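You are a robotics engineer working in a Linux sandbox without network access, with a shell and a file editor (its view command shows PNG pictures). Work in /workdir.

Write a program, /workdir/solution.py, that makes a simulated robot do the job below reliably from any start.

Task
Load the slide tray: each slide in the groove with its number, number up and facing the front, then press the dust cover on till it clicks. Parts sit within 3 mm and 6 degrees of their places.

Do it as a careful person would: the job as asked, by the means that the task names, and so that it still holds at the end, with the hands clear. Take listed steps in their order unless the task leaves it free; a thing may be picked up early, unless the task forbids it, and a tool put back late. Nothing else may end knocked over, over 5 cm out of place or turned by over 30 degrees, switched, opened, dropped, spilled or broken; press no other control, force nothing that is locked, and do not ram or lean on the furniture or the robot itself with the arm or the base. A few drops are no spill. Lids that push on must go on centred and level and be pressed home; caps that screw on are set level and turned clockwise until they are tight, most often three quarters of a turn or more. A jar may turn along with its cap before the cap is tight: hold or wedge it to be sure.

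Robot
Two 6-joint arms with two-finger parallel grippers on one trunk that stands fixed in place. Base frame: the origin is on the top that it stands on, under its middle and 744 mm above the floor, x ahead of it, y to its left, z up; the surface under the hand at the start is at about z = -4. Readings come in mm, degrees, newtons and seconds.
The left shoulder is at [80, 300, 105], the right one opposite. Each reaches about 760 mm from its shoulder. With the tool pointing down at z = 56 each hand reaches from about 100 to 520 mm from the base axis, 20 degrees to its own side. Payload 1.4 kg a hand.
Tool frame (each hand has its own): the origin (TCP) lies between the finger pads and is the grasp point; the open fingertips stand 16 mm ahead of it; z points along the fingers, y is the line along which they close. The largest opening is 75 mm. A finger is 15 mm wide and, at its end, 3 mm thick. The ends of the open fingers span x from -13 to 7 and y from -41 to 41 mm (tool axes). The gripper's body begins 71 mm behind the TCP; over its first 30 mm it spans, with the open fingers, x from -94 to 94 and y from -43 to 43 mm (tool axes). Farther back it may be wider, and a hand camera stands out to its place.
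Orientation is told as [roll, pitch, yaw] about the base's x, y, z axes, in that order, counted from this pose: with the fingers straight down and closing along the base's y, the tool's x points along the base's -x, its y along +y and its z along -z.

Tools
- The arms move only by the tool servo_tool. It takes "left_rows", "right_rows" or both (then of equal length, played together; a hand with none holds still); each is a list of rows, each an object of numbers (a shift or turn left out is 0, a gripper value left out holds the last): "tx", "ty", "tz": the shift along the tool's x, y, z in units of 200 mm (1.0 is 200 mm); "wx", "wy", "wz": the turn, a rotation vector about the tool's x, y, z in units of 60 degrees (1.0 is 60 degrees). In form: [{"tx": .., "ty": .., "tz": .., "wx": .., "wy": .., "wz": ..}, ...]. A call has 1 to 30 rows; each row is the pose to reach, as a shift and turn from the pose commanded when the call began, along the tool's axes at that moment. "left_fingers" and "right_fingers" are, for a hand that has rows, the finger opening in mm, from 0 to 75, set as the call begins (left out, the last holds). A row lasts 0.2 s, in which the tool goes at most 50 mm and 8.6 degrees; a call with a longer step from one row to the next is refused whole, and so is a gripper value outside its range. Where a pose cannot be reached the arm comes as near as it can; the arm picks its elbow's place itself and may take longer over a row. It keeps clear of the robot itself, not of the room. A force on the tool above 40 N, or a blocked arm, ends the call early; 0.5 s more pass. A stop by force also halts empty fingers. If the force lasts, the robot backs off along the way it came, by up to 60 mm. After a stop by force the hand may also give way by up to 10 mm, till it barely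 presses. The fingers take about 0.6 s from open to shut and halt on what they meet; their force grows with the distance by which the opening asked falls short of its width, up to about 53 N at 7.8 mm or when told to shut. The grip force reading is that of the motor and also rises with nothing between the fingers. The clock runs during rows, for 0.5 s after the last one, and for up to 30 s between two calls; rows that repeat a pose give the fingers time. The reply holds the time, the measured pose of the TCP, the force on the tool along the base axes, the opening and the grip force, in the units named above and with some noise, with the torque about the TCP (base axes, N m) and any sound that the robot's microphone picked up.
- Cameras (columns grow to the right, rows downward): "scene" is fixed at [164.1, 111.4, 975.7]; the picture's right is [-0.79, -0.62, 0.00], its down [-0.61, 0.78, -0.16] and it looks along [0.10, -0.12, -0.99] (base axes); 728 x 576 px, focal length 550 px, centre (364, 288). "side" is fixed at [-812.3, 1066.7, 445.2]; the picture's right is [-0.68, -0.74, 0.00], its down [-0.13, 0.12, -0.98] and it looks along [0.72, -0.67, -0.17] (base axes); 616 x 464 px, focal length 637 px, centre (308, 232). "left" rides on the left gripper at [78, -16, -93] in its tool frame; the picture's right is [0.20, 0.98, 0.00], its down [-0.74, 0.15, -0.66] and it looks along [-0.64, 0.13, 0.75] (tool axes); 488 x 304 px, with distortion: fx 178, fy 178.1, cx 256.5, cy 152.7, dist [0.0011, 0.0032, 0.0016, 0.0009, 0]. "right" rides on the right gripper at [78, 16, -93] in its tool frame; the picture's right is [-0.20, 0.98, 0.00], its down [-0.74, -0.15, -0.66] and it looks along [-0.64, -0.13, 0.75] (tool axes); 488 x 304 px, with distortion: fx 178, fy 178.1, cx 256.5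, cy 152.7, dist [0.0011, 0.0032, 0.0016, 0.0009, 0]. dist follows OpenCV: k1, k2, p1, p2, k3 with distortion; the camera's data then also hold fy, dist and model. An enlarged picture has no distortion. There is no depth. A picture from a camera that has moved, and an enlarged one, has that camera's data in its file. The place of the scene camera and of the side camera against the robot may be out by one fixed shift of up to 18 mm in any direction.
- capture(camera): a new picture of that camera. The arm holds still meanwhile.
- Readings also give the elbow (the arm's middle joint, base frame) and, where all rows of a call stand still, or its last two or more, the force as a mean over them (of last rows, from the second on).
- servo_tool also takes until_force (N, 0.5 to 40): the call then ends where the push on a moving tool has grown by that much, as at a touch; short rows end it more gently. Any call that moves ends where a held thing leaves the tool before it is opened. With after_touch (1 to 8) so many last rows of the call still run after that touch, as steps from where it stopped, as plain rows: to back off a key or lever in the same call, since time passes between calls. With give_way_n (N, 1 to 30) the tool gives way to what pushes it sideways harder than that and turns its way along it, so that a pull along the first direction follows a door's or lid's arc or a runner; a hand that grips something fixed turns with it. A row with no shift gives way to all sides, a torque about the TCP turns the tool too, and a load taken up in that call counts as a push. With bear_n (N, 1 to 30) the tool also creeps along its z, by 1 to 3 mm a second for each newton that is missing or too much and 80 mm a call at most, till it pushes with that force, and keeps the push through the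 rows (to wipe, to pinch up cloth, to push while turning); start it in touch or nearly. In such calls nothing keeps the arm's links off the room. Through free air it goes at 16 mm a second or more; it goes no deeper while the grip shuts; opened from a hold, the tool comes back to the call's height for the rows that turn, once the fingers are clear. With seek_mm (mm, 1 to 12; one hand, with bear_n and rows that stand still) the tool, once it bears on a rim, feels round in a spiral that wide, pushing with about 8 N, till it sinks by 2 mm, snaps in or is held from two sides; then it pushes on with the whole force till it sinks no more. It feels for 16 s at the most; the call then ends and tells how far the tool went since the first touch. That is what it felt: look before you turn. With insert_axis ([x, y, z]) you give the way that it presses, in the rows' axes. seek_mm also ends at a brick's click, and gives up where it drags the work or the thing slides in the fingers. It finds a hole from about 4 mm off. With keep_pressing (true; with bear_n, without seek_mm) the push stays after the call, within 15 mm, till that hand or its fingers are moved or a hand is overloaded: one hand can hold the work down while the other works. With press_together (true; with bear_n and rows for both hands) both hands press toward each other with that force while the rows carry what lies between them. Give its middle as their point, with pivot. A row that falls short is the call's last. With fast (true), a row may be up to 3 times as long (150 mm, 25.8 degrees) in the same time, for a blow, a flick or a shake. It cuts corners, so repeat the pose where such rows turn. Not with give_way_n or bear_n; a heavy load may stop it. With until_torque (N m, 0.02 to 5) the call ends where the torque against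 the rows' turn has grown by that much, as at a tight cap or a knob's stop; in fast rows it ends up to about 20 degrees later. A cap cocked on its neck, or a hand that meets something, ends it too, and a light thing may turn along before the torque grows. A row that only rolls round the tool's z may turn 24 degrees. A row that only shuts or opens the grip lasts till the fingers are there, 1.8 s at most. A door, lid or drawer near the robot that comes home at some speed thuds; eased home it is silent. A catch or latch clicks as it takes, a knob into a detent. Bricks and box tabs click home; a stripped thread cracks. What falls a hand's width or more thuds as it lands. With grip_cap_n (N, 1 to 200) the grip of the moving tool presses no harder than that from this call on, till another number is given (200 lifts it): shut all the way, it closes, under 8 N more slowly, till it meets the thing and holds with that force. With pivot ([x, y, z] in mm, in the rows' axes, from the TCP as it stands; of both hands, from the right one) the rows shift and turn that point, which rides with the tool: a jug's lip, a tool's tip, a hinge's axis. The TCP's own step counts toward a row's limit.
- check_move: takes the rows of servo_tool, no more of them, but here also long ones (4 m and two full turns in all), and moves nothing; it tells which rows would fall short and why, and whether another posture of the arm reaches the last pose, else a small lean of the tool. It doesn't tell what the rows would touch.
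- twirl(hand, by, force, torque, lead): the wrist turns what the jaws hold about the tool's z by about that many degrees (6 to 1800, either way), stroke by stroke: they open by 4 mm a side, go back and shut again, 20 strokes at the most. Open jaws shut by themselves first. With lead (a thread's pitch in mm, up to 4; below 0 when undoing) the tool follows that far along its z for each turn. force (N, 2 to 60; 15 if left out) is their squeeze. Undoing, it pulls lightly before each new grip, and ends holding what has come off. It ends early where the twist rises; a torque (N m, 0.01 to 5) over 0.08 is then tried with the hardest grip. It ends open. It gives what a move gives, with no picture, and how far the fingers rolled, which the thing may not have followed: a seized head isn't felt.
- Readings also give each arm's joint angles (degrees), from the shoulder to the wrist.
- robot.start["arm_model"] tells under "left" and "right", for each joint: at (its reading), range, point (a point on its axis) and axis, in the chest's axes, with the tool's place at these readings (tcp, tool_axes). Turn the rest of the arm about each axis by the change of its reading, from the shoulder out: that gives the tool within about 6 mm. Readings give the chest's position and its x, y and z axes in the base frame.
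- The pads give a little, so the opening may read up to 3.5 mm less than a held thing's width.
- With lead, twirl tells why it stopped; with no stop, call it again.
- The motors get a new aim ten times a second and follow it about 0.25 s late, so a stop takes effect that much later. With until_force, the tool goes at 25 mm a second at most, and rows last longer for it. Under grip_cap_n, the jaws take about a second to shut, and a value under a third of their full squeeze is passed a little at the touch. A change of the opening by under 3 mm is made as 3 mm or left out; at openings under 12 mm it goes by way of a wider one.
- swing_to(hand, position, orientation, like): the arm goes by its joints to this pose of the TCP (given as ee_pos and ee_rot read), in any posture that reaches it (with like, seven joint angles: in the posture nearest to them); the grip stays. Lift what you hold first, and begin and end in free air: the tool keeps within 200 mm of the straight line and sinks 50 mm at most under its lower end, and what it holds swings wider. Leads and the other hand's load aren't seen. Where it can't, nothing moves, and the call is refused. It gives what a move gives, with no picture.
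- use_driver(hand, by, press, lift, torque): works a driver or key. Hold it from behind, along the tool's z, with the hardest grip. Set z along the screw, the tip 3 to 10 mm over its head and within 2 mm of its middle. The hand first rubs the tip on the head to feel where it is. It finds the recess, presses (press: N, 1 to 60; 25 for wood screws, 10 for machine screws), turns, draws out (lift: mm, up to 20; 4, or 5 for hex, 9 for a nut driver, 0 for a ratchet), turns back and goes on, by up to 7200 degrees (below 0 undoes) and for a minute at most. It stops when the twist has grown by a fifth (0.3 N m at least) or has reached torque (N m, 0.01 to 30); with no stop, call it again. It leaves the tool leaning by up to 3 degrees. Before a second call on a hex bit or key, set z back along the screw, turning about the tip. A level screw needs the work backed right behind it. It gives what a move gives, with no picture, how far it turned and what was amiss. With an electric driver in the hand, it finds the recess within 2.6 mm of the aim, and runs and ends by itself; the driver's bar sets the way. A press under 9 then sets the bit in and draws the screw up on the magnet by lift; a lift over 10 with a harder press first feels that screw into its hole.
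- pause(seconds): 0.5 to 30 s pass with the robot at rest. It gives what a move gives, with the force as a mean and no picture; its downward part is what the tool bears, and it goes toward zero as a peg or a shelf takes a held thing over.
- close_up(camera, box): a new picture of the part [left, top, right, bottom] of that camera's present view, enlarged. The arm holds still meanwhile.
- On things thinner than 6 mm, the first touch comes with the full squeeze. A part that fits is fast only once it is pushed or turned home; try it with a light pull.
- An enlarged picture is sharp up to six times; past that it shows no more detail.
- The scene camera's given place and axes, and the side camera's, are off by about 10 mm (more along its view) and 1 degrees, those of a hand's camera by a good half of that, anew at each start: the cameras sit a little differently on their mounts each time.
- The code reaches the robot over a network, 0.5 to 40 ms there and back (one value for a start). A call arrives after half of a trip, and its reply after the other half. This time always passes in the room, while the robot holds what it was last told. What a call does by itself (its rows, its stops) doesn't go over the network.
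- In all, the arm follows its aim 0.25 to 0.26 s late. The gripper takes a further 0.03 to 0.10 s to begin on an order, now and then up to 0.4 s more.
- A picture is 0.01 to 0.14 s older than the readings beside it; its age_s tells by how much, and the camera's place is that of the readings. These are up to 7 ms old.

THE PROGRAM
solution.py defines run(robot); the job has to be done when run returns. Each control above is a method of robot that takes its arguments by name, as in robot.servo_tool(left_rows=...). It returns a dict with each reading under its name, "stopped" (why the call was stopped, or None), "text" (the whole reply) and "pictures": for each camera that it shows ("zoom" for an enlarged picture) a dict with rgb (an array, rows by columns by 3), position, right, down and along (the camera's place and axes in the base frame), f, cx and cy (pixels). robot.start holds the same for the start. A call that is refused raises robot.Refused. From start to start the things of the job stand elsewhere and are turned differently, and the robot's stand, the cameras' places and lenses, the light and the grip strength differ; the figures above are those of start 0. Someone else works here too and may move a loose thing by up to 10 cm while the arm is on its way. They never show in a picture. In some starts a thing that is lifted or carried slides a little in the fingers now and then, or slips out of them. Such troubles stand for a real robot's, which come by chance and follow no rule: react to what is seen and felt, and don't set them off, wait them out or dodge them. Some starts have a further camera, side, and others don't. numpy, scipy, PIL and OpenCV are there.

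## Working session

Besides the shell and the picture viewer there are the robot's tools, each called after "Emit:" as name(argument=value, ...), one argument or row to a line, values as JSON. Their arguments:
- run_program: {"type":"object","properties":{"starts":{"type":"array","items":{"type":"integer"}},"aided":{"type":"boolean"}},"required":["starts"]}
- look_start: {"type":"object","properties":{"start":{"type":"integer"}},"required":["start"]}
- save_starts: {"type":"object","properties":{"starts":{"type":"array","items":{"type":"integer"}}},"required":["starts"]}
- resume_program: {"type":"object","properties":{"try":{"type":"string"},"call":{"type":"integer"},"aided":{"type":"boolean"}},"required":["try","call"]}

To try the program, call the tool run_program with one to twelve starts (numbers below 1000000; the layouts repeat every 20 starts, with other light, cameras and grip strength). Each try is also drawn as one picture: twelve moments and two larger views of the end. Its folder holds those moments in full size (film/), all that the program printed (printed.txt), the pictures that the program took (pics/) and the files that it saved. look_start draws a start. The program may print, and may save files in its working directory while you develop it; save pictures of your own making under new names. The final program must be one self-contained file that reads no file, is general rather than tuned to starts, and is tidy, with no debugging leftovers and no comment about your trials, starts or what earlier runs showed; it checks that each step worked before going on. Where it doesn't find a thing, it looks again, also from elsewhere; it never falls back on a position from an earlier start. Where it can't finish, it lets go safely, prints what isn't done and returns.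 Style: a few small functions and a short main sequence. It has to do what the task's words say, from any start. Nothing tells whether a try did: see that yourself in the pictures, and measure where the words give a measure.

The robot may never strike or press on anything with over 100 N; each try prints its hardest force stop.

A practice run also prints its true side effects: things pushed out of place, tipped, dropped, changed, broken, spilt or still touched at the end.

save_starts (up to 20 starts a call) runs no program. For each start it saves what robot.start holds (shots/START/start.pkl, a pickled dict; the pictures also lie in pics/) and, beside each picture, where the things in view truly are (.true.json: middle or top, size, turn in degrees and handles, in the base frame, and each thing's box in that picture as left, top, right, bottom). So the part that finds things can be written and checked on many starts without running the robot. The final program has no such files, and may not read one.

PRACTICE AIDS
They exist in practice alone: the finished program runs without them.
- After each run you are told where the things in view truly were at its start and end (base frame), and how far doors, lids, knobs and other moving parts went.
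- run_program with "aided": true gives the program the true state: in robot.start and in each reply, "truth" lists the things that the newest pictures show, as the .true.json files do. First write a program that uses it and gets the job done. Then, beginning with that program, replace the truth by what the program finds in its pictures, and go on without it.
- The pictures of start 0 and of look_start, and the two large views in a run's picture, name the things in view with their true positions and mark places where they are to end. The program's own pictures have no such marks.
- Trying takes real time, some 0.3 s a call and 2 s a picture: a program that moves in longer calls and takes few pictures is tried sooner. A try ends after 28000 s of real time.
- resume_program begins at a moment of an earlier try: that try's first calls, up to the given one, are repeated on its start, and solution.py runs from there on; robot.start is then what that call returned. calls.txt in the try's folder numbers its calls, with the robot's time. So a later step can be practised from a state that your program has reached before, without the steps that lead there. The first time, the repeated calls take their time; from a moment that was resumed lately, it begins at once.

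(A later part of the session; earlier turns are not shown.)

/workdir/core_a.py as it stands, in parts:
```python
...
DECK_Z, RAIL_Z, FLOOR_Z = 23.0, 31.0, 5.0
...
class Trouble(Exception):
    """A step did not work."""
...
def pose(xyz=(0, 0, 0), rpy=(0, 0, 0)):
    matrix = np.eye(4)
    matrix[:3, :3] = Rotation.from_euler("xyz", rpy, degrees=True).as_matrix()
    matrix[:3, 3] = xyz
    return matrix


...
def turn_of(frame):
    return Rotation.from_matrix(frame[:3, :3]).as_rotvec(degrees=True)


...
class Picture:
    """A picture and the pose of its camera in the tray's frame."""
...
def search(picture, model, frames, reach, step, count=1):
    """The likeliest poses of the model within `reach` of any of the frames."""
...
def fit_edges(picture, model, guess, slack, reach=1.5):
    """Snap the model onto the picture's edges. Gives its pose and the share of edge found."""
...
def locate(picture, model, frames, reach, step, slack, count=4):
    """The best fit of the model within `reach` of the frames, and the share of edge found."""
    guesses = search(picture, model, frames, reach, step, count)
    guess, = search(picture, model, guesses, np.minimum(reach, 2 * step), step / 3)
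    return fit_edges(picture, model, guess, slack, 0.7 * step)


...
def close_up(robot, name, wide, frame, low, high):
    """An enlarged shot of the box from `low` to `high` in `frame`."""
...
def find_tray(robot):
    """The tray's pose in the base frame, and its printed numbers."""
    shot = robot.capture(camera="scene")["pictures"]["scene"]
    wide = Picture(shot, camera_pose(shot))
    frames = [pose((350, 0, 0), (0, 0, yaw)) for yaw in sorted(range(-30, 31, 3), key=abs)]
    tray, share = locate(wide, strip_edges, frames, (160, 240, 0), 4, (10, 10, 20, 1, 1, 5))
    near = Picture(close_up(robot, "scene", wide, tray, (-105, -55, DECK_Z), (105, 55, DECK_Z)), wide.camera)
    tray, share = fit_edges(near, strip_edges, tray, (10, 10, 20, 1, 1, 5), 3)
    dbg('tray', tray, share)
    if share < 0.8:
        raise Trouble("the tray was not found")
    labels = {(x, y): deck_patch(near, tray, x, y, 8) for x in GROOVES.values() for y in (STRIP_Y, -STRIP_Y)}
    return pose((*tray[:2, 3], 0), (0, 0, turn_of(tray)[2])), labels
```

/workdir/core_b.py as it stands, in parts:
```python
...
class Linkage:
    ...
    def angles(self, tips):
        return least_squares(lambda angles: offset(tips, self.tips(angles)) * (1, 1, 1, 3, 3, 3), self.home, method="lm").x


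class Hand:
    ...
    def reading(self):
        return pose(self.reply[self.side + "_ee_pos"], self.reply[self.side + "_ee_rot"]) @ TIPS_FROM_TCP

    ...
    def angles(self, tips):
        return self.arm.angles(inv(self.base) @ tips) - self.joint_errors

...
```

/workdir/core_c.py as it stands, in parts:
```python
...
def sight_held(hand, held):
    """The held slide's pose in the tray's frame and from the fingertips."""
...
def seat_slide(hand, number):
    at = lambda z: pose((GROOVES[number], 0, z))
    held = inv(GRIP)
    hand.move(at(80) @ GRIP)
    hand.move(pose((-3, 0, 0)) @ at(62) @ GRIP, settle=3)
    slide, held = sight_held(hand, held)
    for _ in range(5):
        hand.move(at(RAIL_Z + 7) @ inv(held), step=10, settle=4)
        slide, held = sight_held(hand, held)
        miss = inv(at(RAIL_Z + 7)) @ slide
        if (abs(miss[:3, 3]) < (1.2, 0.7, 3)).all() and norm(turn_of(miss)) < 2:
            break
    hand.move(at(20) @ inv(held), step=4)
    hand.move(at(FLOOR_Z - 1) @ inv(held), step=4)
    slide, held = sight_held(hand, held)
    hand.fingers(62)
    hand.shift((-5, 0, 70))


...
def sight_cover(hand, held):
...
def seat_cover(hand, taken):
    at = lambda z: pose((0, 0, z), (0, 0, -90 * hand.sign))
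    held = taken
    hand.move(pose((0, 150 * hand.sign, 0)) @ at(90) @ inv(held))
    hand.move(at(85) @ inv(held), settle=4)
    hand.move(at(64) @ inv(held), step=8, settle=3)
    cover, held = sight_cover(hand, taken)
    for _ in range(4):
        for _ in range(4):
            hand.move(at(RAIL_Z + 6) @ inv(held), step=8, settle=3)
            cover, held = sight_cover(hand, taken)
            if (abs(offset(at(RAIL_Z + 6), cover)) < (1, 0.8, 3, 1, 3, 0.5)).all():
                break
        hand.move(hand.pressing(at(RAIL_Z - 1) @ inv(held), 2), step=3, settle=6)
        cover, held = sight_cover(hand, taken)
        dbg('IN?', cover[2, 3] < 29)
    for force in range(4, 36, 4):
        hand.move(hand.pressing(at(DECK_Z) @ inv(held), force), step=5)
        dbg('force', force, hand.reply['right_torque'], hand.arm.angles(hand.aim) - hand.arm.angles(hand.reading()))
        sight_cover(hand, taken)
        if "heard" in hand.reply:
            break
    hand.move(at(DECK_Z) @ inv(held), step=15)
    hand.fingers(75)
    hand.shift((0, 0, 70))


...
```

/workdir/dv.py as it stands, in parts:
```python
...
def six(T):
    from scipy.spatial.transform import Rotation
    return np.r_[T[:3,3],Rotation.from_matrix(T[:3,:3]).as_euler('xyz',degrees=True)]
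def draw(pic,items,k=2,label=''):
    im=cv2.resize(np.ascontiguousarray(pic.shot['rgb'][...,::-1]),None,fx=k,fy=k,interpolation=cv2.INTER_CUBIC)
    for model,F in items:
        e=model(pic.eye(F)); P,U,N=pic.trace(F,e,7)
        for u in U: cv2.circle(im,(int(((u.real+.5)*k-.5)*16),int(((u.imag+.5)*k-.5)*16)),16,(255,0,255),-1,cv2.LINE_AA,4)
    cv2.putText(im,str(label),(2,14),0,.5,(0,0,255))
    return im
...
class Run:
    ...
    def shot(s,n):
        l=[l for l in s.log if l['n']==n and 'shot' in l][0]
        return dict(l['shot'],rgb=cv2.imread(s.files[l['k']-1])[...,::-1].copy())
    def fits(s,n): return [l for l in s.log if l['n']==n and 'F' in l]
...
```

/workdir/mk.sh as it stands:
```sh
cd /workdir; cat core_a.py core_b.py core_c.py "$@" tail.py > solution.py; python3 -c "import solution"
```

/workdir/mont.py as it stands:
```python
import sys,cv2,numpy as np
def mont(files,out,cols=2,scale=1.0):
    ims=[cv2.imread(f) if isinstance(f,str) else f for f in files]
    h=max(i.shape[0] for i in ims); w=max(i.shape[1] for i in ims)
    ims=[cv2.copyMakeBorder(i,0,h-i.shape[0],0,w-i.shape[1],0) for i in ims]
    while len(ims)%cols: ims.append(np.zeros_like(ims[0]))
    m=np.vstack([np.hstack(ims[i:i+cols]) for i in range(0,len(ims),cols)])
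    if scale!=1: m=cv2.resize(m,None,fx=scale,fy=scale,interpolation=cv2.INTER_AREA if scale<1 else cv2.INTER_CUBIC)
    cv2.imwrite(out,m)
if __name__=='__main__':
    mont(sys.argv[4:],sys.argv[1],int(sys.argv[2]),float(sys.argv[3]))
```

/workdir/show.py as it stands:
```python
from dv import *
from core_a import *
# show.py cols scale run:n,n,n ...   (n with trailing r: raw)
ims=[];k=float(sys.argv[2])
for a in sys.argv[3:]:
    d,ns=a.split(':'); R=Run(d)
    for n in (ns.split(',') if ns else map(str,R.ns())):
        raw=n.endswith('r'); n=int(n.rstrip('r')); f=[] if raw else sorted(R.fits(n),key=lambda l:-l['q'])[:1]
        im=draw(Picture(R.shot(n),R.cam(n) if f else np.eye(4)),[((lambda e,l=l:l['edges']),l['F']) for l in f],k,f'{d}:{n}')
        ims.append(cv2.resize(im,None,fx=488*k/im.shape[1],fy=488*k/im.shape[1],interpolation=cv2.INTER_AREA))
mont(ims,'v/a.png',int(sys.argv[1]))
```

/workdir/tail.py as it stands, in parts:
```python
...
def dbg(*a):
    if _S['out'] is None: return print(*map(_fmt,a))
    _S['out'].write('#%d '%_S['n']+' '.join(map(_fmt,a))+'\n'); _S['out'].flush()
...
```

```bash
cd /workdir && for s in 0 9 7 11; do echo == $s; awk '/ lifted /{f=1} f' runs/012_start$s/dbg.txt | grep -v -E 'bearings' | awk '/held/{h=$0; sub(/grip.*/,"",h)} /TRUTH/{t=$0; print m, h, t} / mv /{m=$0; sub(/.*F /,"F",m); sub(/ g .*/,"",m)} /IN\?|force|NOTE/{print}'; done
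```

```text
== 0
F[1.6, 0.3, -0.8] #30 held [-0.2 0.1 62.6 -0.2 0.1 89.7] 0.87  #30 TRUTH 0 [0.0 -0.0 90.0] 180.00 0
F[-0.4, -0.5, -0.8] #32 held [-0.4 -1.1 37.4 -0.3 -0.4 89.2] 0.90  #32 TRUTH 0 [0.0 -0.0 64.0] 180.00 0
F[-0.6, -0.5, -1.3] #34 held [1.1 -0.3 38.6 -0.1 -0.1 90.3] 0.90  #34 TRUTH 0 [1.0 1.0 65.0] 181.00 0
F[-1.1, -0.8, -1.8] #36 held [0.8 0.6 36.7 0.2 -0.2 89.6] 0.88  #36 TRUTH 0 [1.1 2.0 63.0] 180.00 1
F[-0.4, 0.4, -0.6] #38 held [-0.8 -0.9 25.6 0.2 0.9 89.9] 0.87  #38 TRUTH 0 [0.0 0.0 52.0] 180.00 1
#38 IN? True
F[0.1, 0.7, -1.7] #40 held [-2.0 -3.2 34.8 -0.2 0.6 89.8] 0.88  #40 TRUTH 0 [-1.1 -1.9 61.0] 180.00 1
F[-0.3, -1.0, -0.8] #42 held [0.2 -1.5 36.2 -0.1 0.2 89.9] 0.88  #42 TRUTH 0 [0.9 -1.1 62.0] 180.00 0
F[0.3, 1.0, -1.2] #44 held [1.2 -0.4 37.4 -0.1 0.1 89.8] 0.91  #44 TRUTH 0 [2.0 0.9 63.0] 180.00 0
F[0.7, 0.4, -1.7] #46 held [0.3 -0.7 37.0 -0.2 0.1 89.7] 0.91  #46 TRUTH 0 [1.0 -0.1 63.0] 180.00 0
F[0.9, 0.2, -1.1] #48 held [-0.6 -0.9 25.0 -0.0 0.5 89.8] 0.85  #48 TRUTH 0 [1.0 -0.1 51.0] 180.00 1
#48 IN? True
F[0.5, 0.6, -1.9] #50 held [-2.5 -3.6 35.5 -0.1 0.9 89.8] 0.88  #50 TRUTH 0 [-1.2 -2.9 62.0] 180.00 1
F[-0.8, 0.5, -1.4] #52 held [1.4 -0.4 37.4 -0.1 0.1 89.7] 0.90  #52 TRUTH 0 [2.0 -0.1 64.0] 180.00 0
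F[-0.3, 0.3, -1.0] #54 held [0.6 -0.5 35.9 -0.2 -0.3 89.9] 0.89  #54 TRUTH 0 [1.0 -0.1 62.0] 180.00 0
F[0.9, 1.0, -1.7] #56 held [-0.7 -1.0 26.3 0.3 0.8 89.9] 0.89  #56 TRUTH 0 [1.0 -0.1 52.0] 180.00 1
#56 IN? True
F[1.0, 0.4, -1.3] #58 held [-1.8 -3.1 36.1 -0.1 0.6 89.8] 0.89  #58 TRUTH 0 [-1.1 -1.9 62.0] 180.00 1
F[0.3, 1.7, -1.6] #60 held [-0.1 -1.3 36.3 -0.1 0.0 89.7] 0.90  #60 TRUTH 0 [0.9 -1.1 62.0] 180.00 0
F[0.4, 0.0, 0.4] #62 held [1.0 0.0 36.9 -0.0 0.0 90.2] 0.88  #62 TRUTH 0 [2.0 0.9 63.0] 180.00 0
F[1.6, -0.7, -2.1] #64 held [0.2 0.4 36.9 0.1 0.0 89.4] 0.87  #64 TRUTH 0 [1.1 0.9 63.0] 180.00 1
F[0.2, 0.6, 0.0] #66 held [-0.7 -0.9 25.6 0.3 0.5 89.9] 0.88  #66 TRUTH 0 [1.0 -0.1 52.0] 180.00 1
#66 IN? True
#67 force 4 [-0.04, -0.08, -0.07] [0.1 1.0 1.3 0.6 0.9 0.2]
F[0.6, 1.4, 5.7] #68 held [-0.3 -0.7 24.5 -0.0 0.4 89.8] 0.84  #68 TRUTH 0 [1.0 -0.1 51.0] 180.00 1
#69 force 8 [0.03, -0.11, -0.01] [-0.2 2.2 2.1 2.3 1.4 -0.0]
F[0.0, -1.0, 5.5] #70 held [-0.1 -0.7 24.3 -0.3 0.4 90.0] 0.83  #70 TRUTH 0 [1.0 -0.1 51.0] 180.00 0
#71 force 12 [0.0, 0.0, -0.16] [-0.1 3.5 2.7 3.9 2.1 0.1]
F[0.5, 1.2, 11.7] #72 held [-0.0 -0.9 24.0 -0.5 0.3 90.1] 0.81  #72 TRUTH 0 [1.0 -0.1 51.0] 180.00 0
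#73 force 16 [-0.03, -0.01, -0.06] [-0.2 4.5 3.7 5.3 3.0 0.1]
F[-0.2, 0.8, 15.2] #74 held [0.0 -0.9 23.6 -0.8 0.3 90.0] 0.81  #74 TRUTH 0 [1.0 -0.1 51.0] 180.00 0
#75 force 20 [0.04, -0.1, -0.03] [-0.2 5.6 4.5 6.7 3.9 0.0]
F[-1.5, 0.5, 18.0] #76 held [-0.1 -0.9 23.4 -0.5 0.3 90.0] 0.86  #76 TRUTH 0 [1.0 -0.1 50.0] 180.00 1
#77 NOTE None {'heard': 'snap'}
#77 force 24 [-0.16, 0.4, -0.05] [-0.5 6.5 5.3 8.1 4.6 -0.1]
F[1.1, 2.5, 21.3] #78 held [-0.3 -0.5 22.3 -1.2 0.7 90.0] 0.88  #78 TRUTH 0 [0.0 0.0 50.0] 180.00 0
== 9
F[0.4, -0.2, -1.2] #30 held [-0.3 -2.1 64.7 -0.3 0.3 89.6] 0.88  #30 TRUTH 0 [0.2 -2.0 91.0] 180.00 0
F[-0.1, 0.3, -2.2] #32 held [1.0 1.4 37.5 0.3 -0.2 90.3] 0.87  #32 TRUTH 0 [0.9 1.1 64.0] 181.00 1
F[-0.9, -0.2, -1.4] #34 held [-0.8 -0.8 36.1 0.4 0.1 89.7] 0.87  #34 TRUTH 0 [-0.9 -1.1 63.0] 180.00 1
F[0.1, 0.4, 1.1] #36 held [0.5 -1.3 31.5 -0.1 0.3 89.8] 0.88  #36 TRUTH 0 [1.2 -1.9 58.0] 180.00 0
#36 IN? False
F[0.6, -0.4, -1.5] #38 held [-0.8 -0.9 30.5 -0.2 0.6 89.9] 0.87  #38 TRUTH 0 [0.1 -1.0 57.0] 180.00 0
F[-1.1, -1.0, -1.3] #40 held [-0.6 -2.4 34.9 -0.2 0.6 89.9] 0.88  #40 TRUTH 0 [0.2 -2.0 62.0] 180.00 1
F[-0.1, 0.4, -1.0] #42 held [0.4 -0.7 37.7 -0.1 0.1 90.2] 0.88  #42 TRUTH 0 [1.1 -0.9 64.0] 181.00 0
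F[0.7, 0.8, 0.0] #44 held [-0.6 -0.2 25.4 -0.0 0.5 89.9] 0.86  #44 TRUTH 0 [0.0 -0.0 52.0] 180.00 1
#44 IN? True
F[-0.1, 0.1, -1.9] #46 held [-2.7 -4.5 35.0 -0.0 1.1 89.9] 0.85  #46 TRUTH 0 [-1.6 -4.2 62.0] 180.00 1
F[-0.5, 0.1, -1.2] #48 held [0.5 -1.8 36.4 -0.0 0.5 90.0] 0.85  #48 TRUTH 0 [1.2 -1.9 63.0] 180.00 1
F[0.4, 0.1, -1.4] #50 held [0.4 0.5 36.7 -0.1 -0.2 90.0] 0.83  #50 TRUTH 0 [1.0 0.1 63.0] 180.00 1
F[0.2, -0.5, -1.7] #52 held [-0.5 -0.3 25.5 -0.0 0.7 89.8] 0.84  #52 TRUTH 0 [0.0 -0.0 52.0] 180.00 1
#52 IN? True
F[1.2, 0.3, -1.1] #54 held [-2.6 -4.3 34.8 0.0 1.1 89.8] 0.84  #54 TRUTH 0 [-1.6 -4.2 61.0] 180.00 1
F[0.8, -0.6, -0.8] #56 held [1.1 -1.4 37.4 -0.2 -0.2 89.9] 0.84  #56 TRUTH 0 [1.1 -0.9 64.0] 180.00 1
F[-0.3, -0.4, -1.5] #58 held [0.9 0.8 37.4 -0.2 0.0 89.9] 0.83  #58 TRUTH 0 [0.9 1.1 64.0] 180.00 1
F[0.6, 0.9, -0.8] #60 held [-0.3 -1.0 35.9 -0.3 0.3 90.3] 0.83  #60 TRUTH 0 [0.1 -1.0 63.0] 181.00 1
F[0.4, 0.8, -0.7] #62 held [-0.8 -0.6 26.4 0.2 0.5 89.6] 0.83  #62 TRUTH 0 [0.1 -1.0 53.0] 180.00 1
#62 IN? True
#63 force 4 [-0.1, 0.02, -0.01] [0.1 1.0 1.3 1.0 0.8 -0.2]
F[0.8, 2.2, 3.8] #64 held [-0.2 -1.0 24.1 -0.0 0.5 89.9] 0.78  #64 TRUTH 0 [0.0 -0.0 51.0] 180.00 1
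#65 force 8 [-0.13, -0.09, -0.11] [-0.1 2.2 2.0 2.9 1.5 -0.2]
F[0.8, 1.9, 8.6] #66 held [-0.3 -0.8 23.7 -0.2 0.4 89.9] 0.85  #66 TRUTH 0 [0.0 -0.0 51.0] 180.00 1
#67 force 12 [-0.01, -0.14, -0.1] [-0.1 3.2 2.9 4.3 2.3 -0.2]
F[-0.3, 1.4, 9.9] #68 held [-0.1 -1.1 23.4 -0.5 0.5 90.0] 0.84  #68 TRUTH 0 [0.0 -0.0 51.0] 180.00 1
#69 NOTE None {'heard': 'snap'}
#69 force 16 [-0.25, 0.14, -0.11] [-0.3 4.3 3.5 6.6 3.1 -0.3]
F[1.5, 3.4, 15.1] #70 held [-0.1 0.0 22.3 -0.7 0.3 89.9] 0.85  #70 TRUTH 0 [0.0 -0.0 50.0] 180.00 0
== 7
F[0.7, 0.5, -1.1] #30 held [-3.8 2.3 60.9 -0.7 -0.7 90.1] 0.93  #30 TRUTH 0 [-10.0 -0.3 93.0] 179.00 2
F[-0.2, -0.4, -0.4] #32 held [0.7 0.8 39.2 -0.3 0.1 89.9] 0.89  #32 TRUTH 0 [-4.9 -2.2 70.0] 179.00 1
F[-0.2, -0.5, 0.6] #34 held [-1.4 -2.3 28.9 0.3 0.6 89.6] 0.90  #34 TRUTH 0 [-6.8 -5.2 60.0] 178.00 1
#34 IN? True
F[0.5, -0.3, -1.2] #36 held [-1.6 -2.9 31.8 -0.4 1.2 90.5] 0.89  #36 TRUTH 0 [-6.8 -5.2 63.0] 179.00 2
F[-0.5, -0.2, -1.5] #38 held [0.1 -1.6 36.0 -0.3 0.3 89.7] 0.89  #38 TRUTH 0 [-5.9 -4.2 67.0] 178.00 1
F[0.5, 0.1, -0.7] #40 held [0.7 -0.0 37.3 -0.0 0.0 89.6] 0.90  #40 TRUTH 0 [-4.9 -3.2 69.0] 178.00 1
F[-0.2, -0.2, -0.4] #42 held [-1.8 -1.6 28.9 0.2 0.6 90.0] 0.92  #42 TRUTH 0 [-6.9 -4.2 60.0] 179.00 1
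#42 IN? True
F[0.3, -0.2, -1.0] #44 held [-1.9 -4.3 31.9 -0.4 1.1 89.9] 0.91  #44 TRUTH 0 [-7.8 -6.3 63.0] 179.00 2
F[0.6, -0.4, -1.7] #46 held [0.8 0.1 37.1 -0.2 -0.1 90.3] 0.92  #46 TRUTH 0 [-4.9 -3.2 68.0] 179.00 1
F[-0.1, -0.4, 0.1] #48 held [-2.5 -3.5 28.9 -0.0 1.0 90.0] 0.87  #48 TRUTH 0 [-7.7 -5.4 60.0] 179.00 1
#48 IN? True
F[-0.2, -0.6, -0.1] #50 held [-0.4 -2.5 32.0 -0.3 1.0 90.0] 0.90  #50 TRUTH 0 [-5.8 -4.3 63.0] 179.00 1
F[-0.1, -0.8, -1.3] #52 held [0.3 -1.3 37.4 -0.3 0.1 89.8] 0.90  #52 TRUTH 0 [-5.8 -3.3 69.0] 179.00 1
F[0.0, 0.6, -1.2] #54 held [0.2 0.1 35.6 -0.0 -0.3 90.2] 0.90  #54 TRUTH 0 [-5.9 -2.3 67.0] 180.00 1
F[-0.2, -0.1, 0.1] #56 held [-1.9 -2.1 28.9 0.2 0.7 89.7] 0.91  #56 TRUTH 0 [-7.8 -4.4 60.0] 179.00 1
#56 IN? True
#57 force 4 [0.11, -0.09, 0.0] [0.2 1.3 1.7 -0.4 1.1 -0.3]
F[-0.2, -1.1, 8.1] #58 held [-2.0 -2.1 28.5 0.3 0.7 89.7] 0.90  #58 TRUTH 0 [-7.8 -4.4 60.0] 179.00 1
#59 force 8 [0.34, 0.03, 0.06] [0.1 2.5 2.4 1.2 1.9 -0.2]
F[-1.0, -2.8, 9.5] #60 held [-2.1 -2.1 28.1 0.3 0.6 89.6] 0.92  #60 TRUTH 0 [-7.7 -5.4 59.0] 179.00 0
#61 force 12 [0.17, 0.1, 0.07] [0.2 3.7 3.2 2.5 2.8 -0.3]
F[0.7, -1.1, 14.6] #62 held [-2.0 -2.2 27.9 0.4 0.6 89.6] 0.89  #62 TRUTH 0 [-7.7 -5.4 59.0] 179.00 0
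#63 force 16 [0.18, -0.01, 0.06] [0.3 5.0 3.9 4.0 3.7 -0.3]
F[-0.7, -1.0, 17.3] #64 held [-2.0 -2.1 27.8 0.4 0.5 89.6] 0.90  #64 TRUTH 0 [-7.7 -6.4 59.0] 179.00 0
#65 force 20 [0.29, 0.09, 0.06] [0.1 5.9 4.8 4.9 4.5 -0.3]
F[-0.4, -2.2, 22.0] #66 held [-2.0 -2.1 27.5 0.1 0.8 89.6] 0.90  #66 TRUTH 0 [-7.7 -6.4 59.0] 179.00 0
#67 force 24 [0.28, -0.03, 0.03] [0.1 6.3 5.8 6.1 5.1 -0.5]
F[0.0, -1.0, 23.9] #68 held [-2.0 -2.0 27.0 -0.6 1.2 89.5] 0.89  #68 TRUTH 0 [-7.7 -6.4 59.0] 179.00 0
#69 force 28 [0.32, -0.07, 0.07] [-0.2 8.1 6.3 7.6 5.9 -0.8]
F[-2.7, -2.3, 29.4] #70 held [-2.0 -1.9 26.8 -0.4 0.6 89.5] 0.89  #70 TRUTH 0 [-7.7 -6.4 59.0] 179.00 1
#71 force 32 [0.3, -0.22, 0.03] [-0.2 9.1 7.3 8.6 6.8 -0.8]
F[-1.5, -0.9, 33.5] #72 held [-2.0 -1.9 26.7 -0.4 0.7 89.6] 0.89  #72 TRUTH 0 [-7.7 -6.4 59.0] 179.00 1
== 11
F[-0.2, -0.5, -2.0] #30 held [0.2 -0.4 64.0 -0.2 -0.0 90.2] 0.92  #30 TRUTH 0 [-1.0 -0.1 91.0] 180.00 1
F[0.7, 0.3, -0.4] #32 held [1.1 1.7 37.8 0.2 0.0 90.4] 0.85  #32 TRUTH 0 [-0.2 2.0 65.0] 180.00 1
F[-0.9, -0.4, -1.1] #34 held [1.0 0.5 37.5 -0.0 -0.5 89.6] 0.88  #34 TRUTH 0 [0.0 0.0 65.0] 179.00 1
F[0.0, 0.4, -1.7] #36 held [-0.1 -0.9 36.7 -0.2 0.3 90.0] 0.89  #36 TRUTH 0 [-0.9 -1.1 64.0] 180.00 1
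F[0.3, 0.6, -1.2] #38 held [-0.0 -0.7 25.7 -0.2 0.5 90.1] 0.88  #38 TRUTH 0 [-0.9 -1.1 53.0] 180.00 1
#38 IN? True
F[0.0, 0.4, -0.8] #40 held [-1.7 -5.0 32.3 -0.2 1.2 89.7] 0.88  #40 TRUTH 0 [-1.6 -4.2 60.0] 179.00 0
F[-0.5, 0.5, -0.4] #42 held [0.6 -1.3 37.5 -0.4 0.2 89.9] 0.89  #42 TRUTH 0 [0.1 -1.0 65.0] 179.00 1
F[0.6, -0.7, -1.1] #44 held [0.7 0.9 35.8 0.0 -0.2 89.8] 0.90  #44 TRUTH 0 [0.9 1.1 63.0] 179.00 1
F[-0.3, 0.7, -2.7] #46 held [-0.0 -0.9 26.2 -0.2 0.5 90.2] 0.88  #46 TRUTH 0 [0.0 0.0 54.0] 179.00 1
#46 IN? True
F[-0.7, -0.2, -1.3] #48 held [-0.6 -5.7 35.1 -0.0 1.4 89.6] 0.84  #48 TRUTH 0 [-0.6 -5.1 62.0] 179.00 0
F[-0.1, -0.2, -1.2] #50 held [-0.1 -1.4 36.1 -0.5 0.2 89.9] 0.89  #50 TRUTH 0 [0.1 -1.0 63.0] 179.00 1
F[0.1, -0.7, -0.4] #52 held [0.0 0.7 38.0 0.3 -0.0 89.9] 0.85  #52 TRUTH 0 [-0.1 1.0 65.0] 179.00 1
F[0.0, 0.9, -0.3] #54 held [-0.0 -0.8 25.6 -0.4 0.5 90.1] 0.89  #54 TRUTH 0 [0.0 0.0 53.0] 179.00 1
#54 IN? True
F[-0.2, 0.6, -1.4] #56 held [-1.1 -3.6 34.7 -0.3 0.8 89.7] 0.88  #56 TRUTH 0 [-0.7 -3.1 62.0] 179.00 1
F[1.8, 1.7, -0.6] #58 held [0.8 -1.8 35.4 -0.1 0.6 89.8] 0.87  #58 TRUTH 0 [1.1 -0.9 63.0] 179.00 1
F[0.4, 0.9, -1.1] #60 held [0.7 0.6 38.1 -0.3 -0.3 89.6] 0.89  #60 TRUTH 0 [0.9 1.1 65.0] 179.00 2
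F[1.1, 0.4, -1.0] #62 held [0.1 -1.1 24.4 -0.2 0.6 90.3] 0.81  #62 TRUTH 0 [0.0 0.0 52.0] 179.00 1
#62 IN? True
#63 force 4 [-0.07, 0.08, 0.06] [-0.0 1.1 1.2 0.8 0.6 0.3]
F[2.7, 1.3, 3.4] #64 held [0.1 -0.9 24.2 -0.3 0.2 90.1] 0.78  #64 TRUTH 0 [0.0 0.0 52.0] 179.00 1
#65 force 8 [-0.1, 0.17, 0.02] [0.1 2.4 1.9 2.5 1.4 0.3]
F[1.7, 1.5, 7.5] #66 held [0.0 -1.0 24.0 -0.0 0.3 90.2] 0.78  #66 TRUTH 0 [0.1 -1.0 52.0] 179.00 1
#67 force 12 [-0.05, 0.23, 0.1] [0.1 3.2 3.1 3.6 2.0 0.3]
F[0.8, 0.5, 10.9] #68 held [0.0 -0.8 23.6 -0.2 0.6 90.2] 0.78  #68 TRUTH 0 [0.0 0.0 52.0] 179.00 1
#69 force 16 [-0.01, 0.15, 0.07] [-0.1 4.5 3.6 5.5 2.8 0.2]
F[1.7, 1.9, 14.5] #70 held [-0.1 -0.4 23.1 -0.1 0.5 90.1] 0.81  #70 TRUTH 0 [0.0 0.0 51.0] 179.00 1
#71 force 20 [0.06, 0.08, 0.02] [-0.1 5.5 4.6 6.9 3.2 0.0]
F[-0.4, -0.3, 17.5] #72 held [-0.1 -0.4 23.0 -0.3 0.6 90.1] 0.77  #72 TRUTH 0 [0.0 0.0 51.0] 179.00 1
#73 NOTE None {'heard': 'snap'}
#73 force 24 [0.05, 0.23, 0.19] [0.1 6.3 5.2 8.7 3.9 -0.0]
F[1.9, 0.5, 21.2] #74 held [0.3 0.0 22.0 -0.5 0.9 90.0] 0.81  #74 TRUTH 0 [0.0 0.0 50.0] 179.00 0
```

```bash
cd /workdir && grep -v ' mv ' runs/012_start7/dbg.txt | head -30; python3 show.py 3 1.3 '012_start7:2,7r,15r,26,32,34'
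```

```text
#2 tray [346.5 -0.1 -6.0 2.0 -6.0 -2.1] 0.92
#5 fingers [3.3 -0.4 -3.1 -0.3 0.0 0.4] 1.00
#7 bearings [-1.2 8.2 1.2 -1.1 0.3 -0.9] 21
#9 bearings [-1.4 3.6 -0.9 -0.6 0.8 0.0] 13
#11 bearings [0.4 -4.6 0.5 1.1 -1.5 -0.5] 22
#13 bearings [0.4 -0.7 -4.1 0.3 0.6 0.2] 19
#15 bearings [-0.1 3.7 -3.9 -0.0 -0.1 0.6] 11
#17 bearings [2.3 -7.5 1.6 0.3 0.1 0.4] 11
#17 errors [-0.0 0.3 0.4 -0.4 0.7 0.3 -4.4 8.6 1.9 0.0 0.2 -0.4] 8.03
#19 cover [104.7 -210.1 -4.4 0.6 1.2 0.6] 0.99
#21 cover [103.6 -211.8 -3.9 0.3 1.2 0.7] 0.95 [1.0 2.5 36.1 0.3 -0.3 -0.0]
#23 cover [103.6 -211.8 -3.9 0.5 0.9 0.7] 0.95 [0.1 -0.2 -0.1 0.0 0.5 -0.1]
#26 lifted 0.86 [0.2 -0.3 0.2 -0.1 -0.3 -0.2] [0.6 0.2 45.6 0.2 -29.2 0.0]
#30 bearings [-0.4 3.8 -2.9 -0.7 -0.1 0.6] 6
#30 held [-3.8 2.3 60.9 -0.7 -0.7 90.1] 0.93 grip [0.0 -0.2 45.6 0.2 -29.1 -0.0]
#30 TRUTH 0 [-10.0 -0.3 93.0] 179.00 2
#32 bearings [1.5 0.8 0.3 0.1 0.0 0.1] 9
#32 held [0.7 0.8 39.2 -0.3 0.1 89.9] 0.89 grip [0.0 -0.1 45.6 0.2 -29.2 0.0]
#32 TRUTH 0 [-4.9 -2.2 70.0] 179.00 1
#34 bearings [0.1 -0.7 0.6 -0.1 0.0 -0.1] 11
#34 held [-1.4 -2.3 28.9 0.3 0.6 89.6] 0.90 grip [-0.0 -0.1 45.7 0.2 -29.2 0.0]
#34 TRUTH 0 [-6.8 -5.2 60.0] 178.00 1
#34 IN? True
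#36 bearings [0.2 0.5 -0.3 0.1 0.0 0.1] 11
#36 held [-1.6 -2.9 31.8 -0.4 1.2 90.5] 0.89 grip [-0.1 -0.2 45.7 0.2 -29.2 0.0]
#36 TRUTH 0 [-6.8 -5.2 63.0] 179.00 2
#38 bearings [-0.4 0.0 -0.4 -0.1 -0.0 -0.1] 10
#38 held [0.1 -1.6 36.0 -0.3 0.3 89.7] 0.89 grip [-0.0 -0.1 45.7 0.2 -29.2 0.0]
#38 TRUTH 0 [-5.9 -4.2 67.0] 178.00 1
#40 bearings [-0.2 -0.2 0.2 0.0 -0.0 -0.0] 10
```

View /workdir/v/a.png

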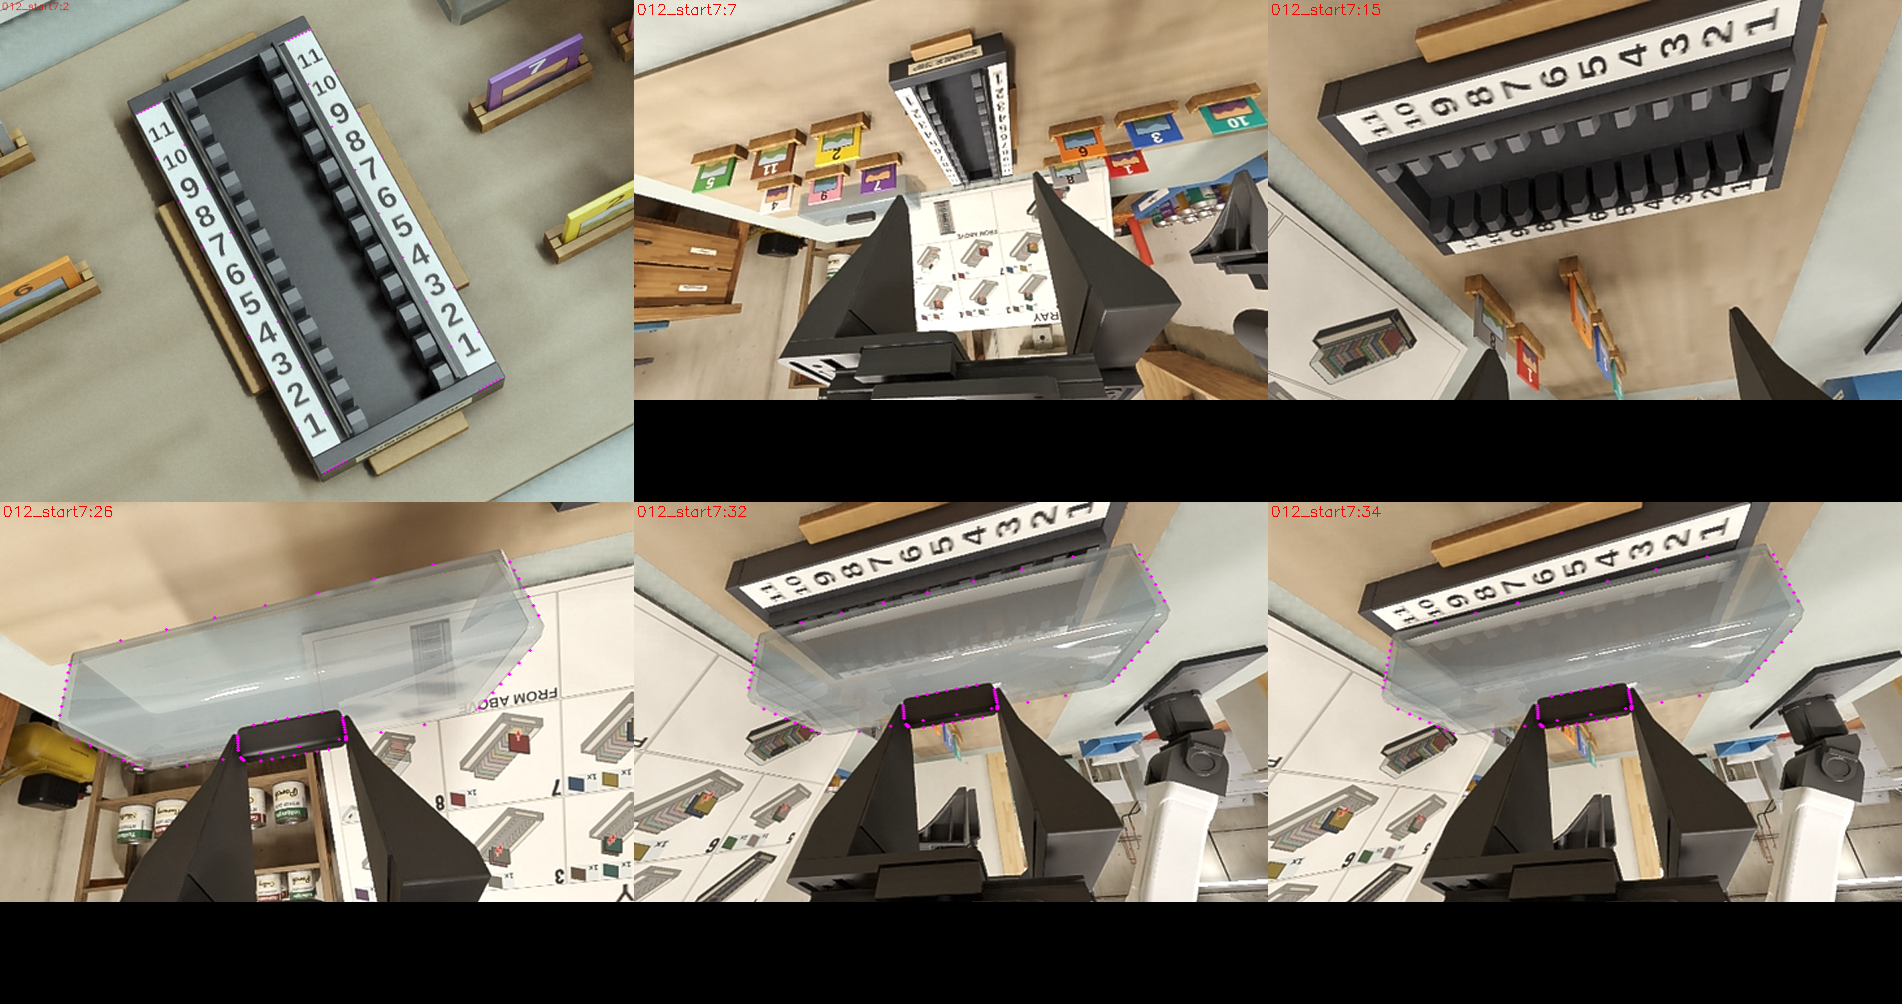

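```bash
cd /workdir && cat > k12.py <<'E'
from dv import *
import core_a; from core_a import *
core_a.dbg=lambda*a:0
rng=np.random.default_rng(0)
for d in sys.argv[1:]:
    R=Run(d); f=R.fits(2)[-1]; p=Picture(R.shot(2),f['camera']); out=[]
    w=R.fits(1)[-1]
    for i in range(12):
        g=pose(f['guess'][:3,3],(0,0,turn_of(f['guess'])[2]))@pose(rng.uniform(-1,1,3)*(7,3,25)*(i>0),(0,0,rng.uniform(-1.5,1.5)))
        F,q=fit_edges(p,strip_edges,g,(10,10,30,.5,.5,5),12)
        F,q=fit_edges(p,strip_edges,F,(10,10,30,.5,.5,5),3)
        out.append([*six(F),q*10])
    out=np.array(out); print(d,'wide',six(w['F']),round(w['q'],2),np.median(out,0),np.ptp(out,axis=0))
E
python3 k12.py 012_start0 012_start7 012_start9 012_start11 011_start4 009_start5 009_start13
```

```text
012_start0 wide [315.9  10.3  -1.4  -0.4   0.8   2. ] 1.0 [315.   10.5   1.   -0.5   2.4   1.9  10. ] [0.  0.  0.1 0.  0.  0.  0. ]
012_start7 wide [344.    0.8   1.9   1.5  -3.4  -2.3] 0.99 [352.3  -2.7 -18.5  -0.8   1.6  -2.8  10. ] [0.  0.  0.1 0.  0.  0.  0. ]
012_start9 wide [369.3 -18.4  -3.   -0.2   0.2  -5.4] 1.0 [368.9 -18.4  -2.6  -0.3   0.8  -5.4  10. ] [0.  0.  0.1 0.  0.  0.  0. ]
012_start11 wide [312.8  35.8 -21.3   0.3  -0.2  -5. ] 1.0 [313.   35.9 -25.    0.5  -1.4  -4.9   9.7] [0.2 0.2 0.6 0.1 0.6 0.  1.1]
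011_start4 wide [399.6 -13.7  -7.5   0.2  -0.2  -2.6] 1.0 [400.4 -14.3 -10.4   0.3  -0.3  -2.5  10. ] [ 21.2  18.8 101.8   3.1   4.4   0.7   2.5]
009_start5 wide [296.4  63.9   2.2   0.3  -0.1   5.5] 0.73 [315.   65.9   1.    0.9   1.6   5.7  10. ] [2.6 1.3 8.4 1.8 5.8 0.6 0.5]
009_start13 wide [293.7 -96.4 -19.9  -0.5  -0.1  -0. ] 1.0 [293.6 -97.  -24.   -1.2   0.3  -0.    8.8] [0.  0.  0.  0.  0.1 0.  0.1]
```

```bash
cd /workdir && cat > k12.py <<'E'
from dv import *
import core_a; from core_a import *
core_a.dbg=lambda*a:0
rng=np.random.default_rng(0); ims=[]
for d in sys.argv[1:]:
    R=Run(d); f=R.fits(2)[-1]; p=Picture(R.shot(2),f['camera']); out=[]
    w=R.fits(1)[-1]
    for i in range(12):
        g=pose(f['guess'][:3,3],(0,0,turn_of(f['guess'])[2]))@pose(rng.uniform(-1,1,3)*(7,3,25)*(i>0),(0,0,rng.uniform(-1,1)))
        g,=search(p,strip_edges,[g],(6,10,40),2)
        F,q=fit_edges(p,strip_edges,g,(10,10,30,.5,.5,5),12)
        F,q=fit_edges(p,strip_edges,F,(10,10,30,.5,.5,5),3)
        out.append([*six(F),q*10])
    out=np.array(out); print(d,'wide',six(w['F']),round(w['q'],2),np.median(out,0),np.ptp(out,axis=0))
    ims.append(draw(p,[(strip_edges,F)],1))
mont(ims[-3:],'v/a.png',3)
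E
python3 k12.py 012_start0 012_start9 012_start11 011_start4 012_start7 009_start5 009_start13
```

```text
012_start0 wide [315.9  10.3  -1.4  -0.4   0.8   2. ] 1.0 [315.   10.5   1.   -0.5   2.4   1.9  10. ] [0.  0.  0.1 0.  0.  0.  0. ]
012_start9 wide [369.3 -18.4  -3.   -0.2   0.2  -5.4] 1.0 [368.9 -18.4  -2.6  -0.3   0.8  -5.4  10. ] [0. 0. 0. 0. 0. 0. 0.]
012_start11 wide [312.8  35.8 -21.3   0.3  -0.2  -5. ] 1.0 [312.9  35.9 -25.    0.5  -1.4  -4.9   9.7] [0.2 0.2 0.6 0.1 0.6 0.  1.1]
011_start4 wide [399.6 -13.7  -7.5   0.2  -0.2  -2.6] 1.0 [400.4 -14.3 -10.4   0.3  -0.3  -2.5  10. ] [0.  0.  0.1 0.  0.  0.  0. ]
012_start7 wide [344.    0.8   1.9   1.5  -3.4  -2.3] 0.99 [352.3  -2.7 -18.5  -0.8   1.6  -2.8  10. ] [0. 0. 0. 0. 0. 0. 0.]
009_start5 wide [296.4  63.9   2.2   0.3  -0.1   5.5] 0.73 [315.   65.9   1.    0.9   1.6   5.7  10. ] [0.  0.  0.1 0.  0.  0.  0. ]
009_start13 wide [293.7 -96.4 -19.9  -0.5  -0.1  -0. ] 1.0 [293.6 -97.  -24.   -1.2   0.3  -0.    8.8] [0.  0.  0.1 0.1 0.1 0.  0.1]
```

View /workdir/v/a.png

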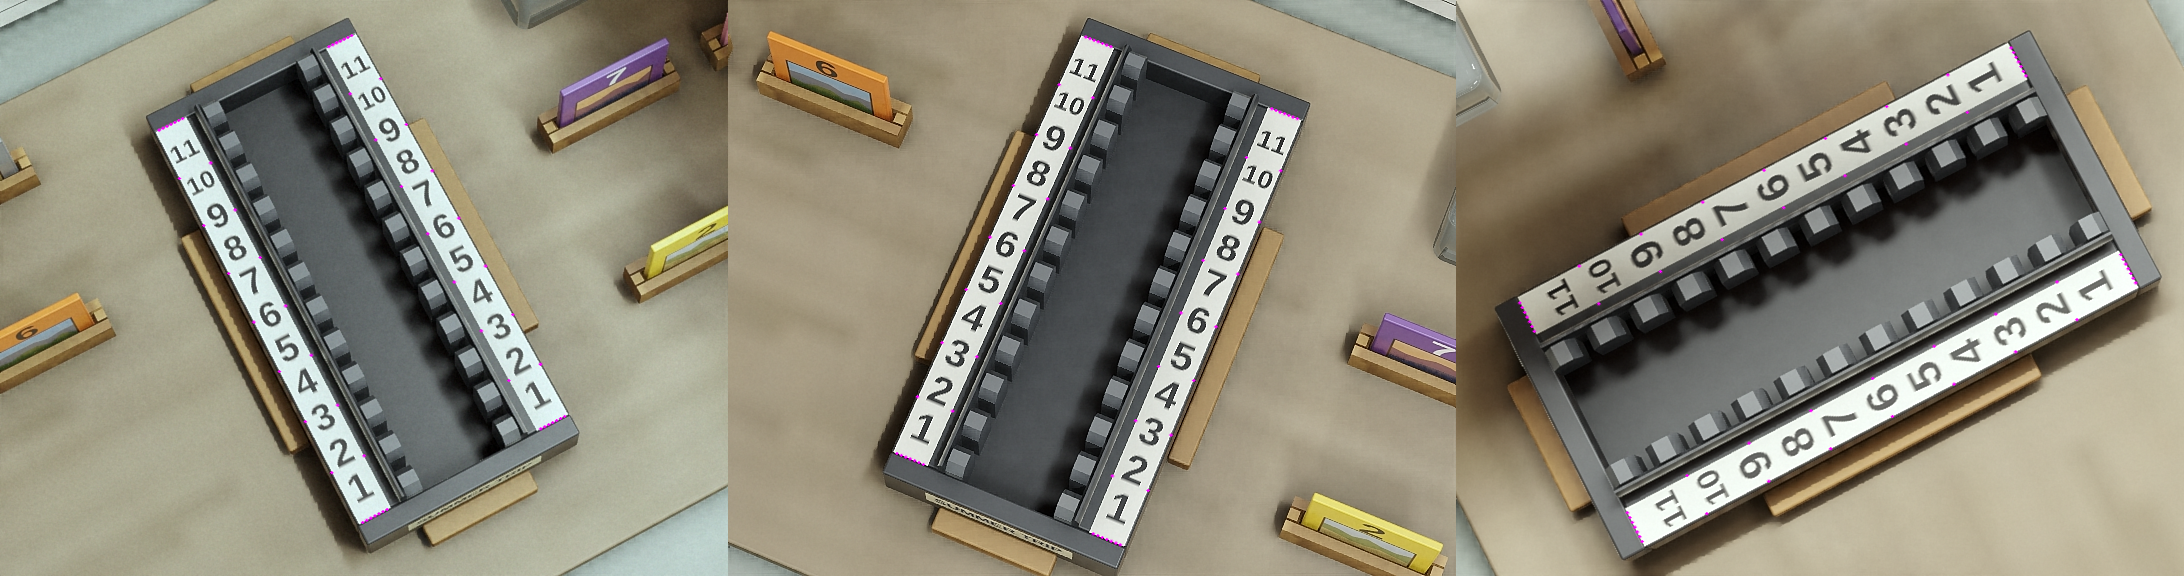

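```bash
cd /workdir && python3 - <<'E'
s=open('core_a.py').read()
s=s.replace("""    near = Picture(close_up(robot, "scene", wide, tray, (-105, -55, DECK_Z), (105, 55, DECK_Z)), wide.camera)
    tray, share = fit_edges(near, strip_edges, tray, (10, 10, 20, 1, 1, 5), 3)
""","""    near = Picture(close_up(robot, "scene", wide, tray, (-110, -55, DECK_Z), (110, 55, DECK_Z)), wide.camera)
    tray, = search(near, strip_edges, [tray], (6, 10, 40), 2)
    for reach in (12, 3):
        tray, share = fit_edges(near, strip_edges, tray, slack, reach)
""").replace("""    tray, share = locate(wide, strip_edges, frames, (160, 240, 0), 4, (10, 10, 20, 1, 1, 5))
""","""    slack = (10, 10, 30, 0.5, 0.5, 5)
    tray, share = locate(wide, strip_edges, frames, (160, 240, 0), 4, slack)
""")
open('core_a.py','w').write(s)
s=open('core_c.py').read()
s=s.replace("""        dbg('IN?', cover[2, 3] < 29)
""","""        dbg('IN?', cover[2, 3] < 28)
        if cover[2, 3] < 28:
            break
    else:
        raise Trouble("the cover doesn't go over the rails")
""").replace("""        dbg('force', force, hand.reply['right_torque'], hand.arm.angles(hand.aim) - hand.arm.angles(hand.reading()))
        sight_cover(hand, taken)
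""","")
s=s.replace("""    slide, held = sight_held(hand, held)
    for _ in range(5):""","""    slide, held = sight_held(hand, held)
    for _ in range(5):""")
open('core_c.py','w').write(s)
E
sh mk.sh
```

```text
(no output)
```

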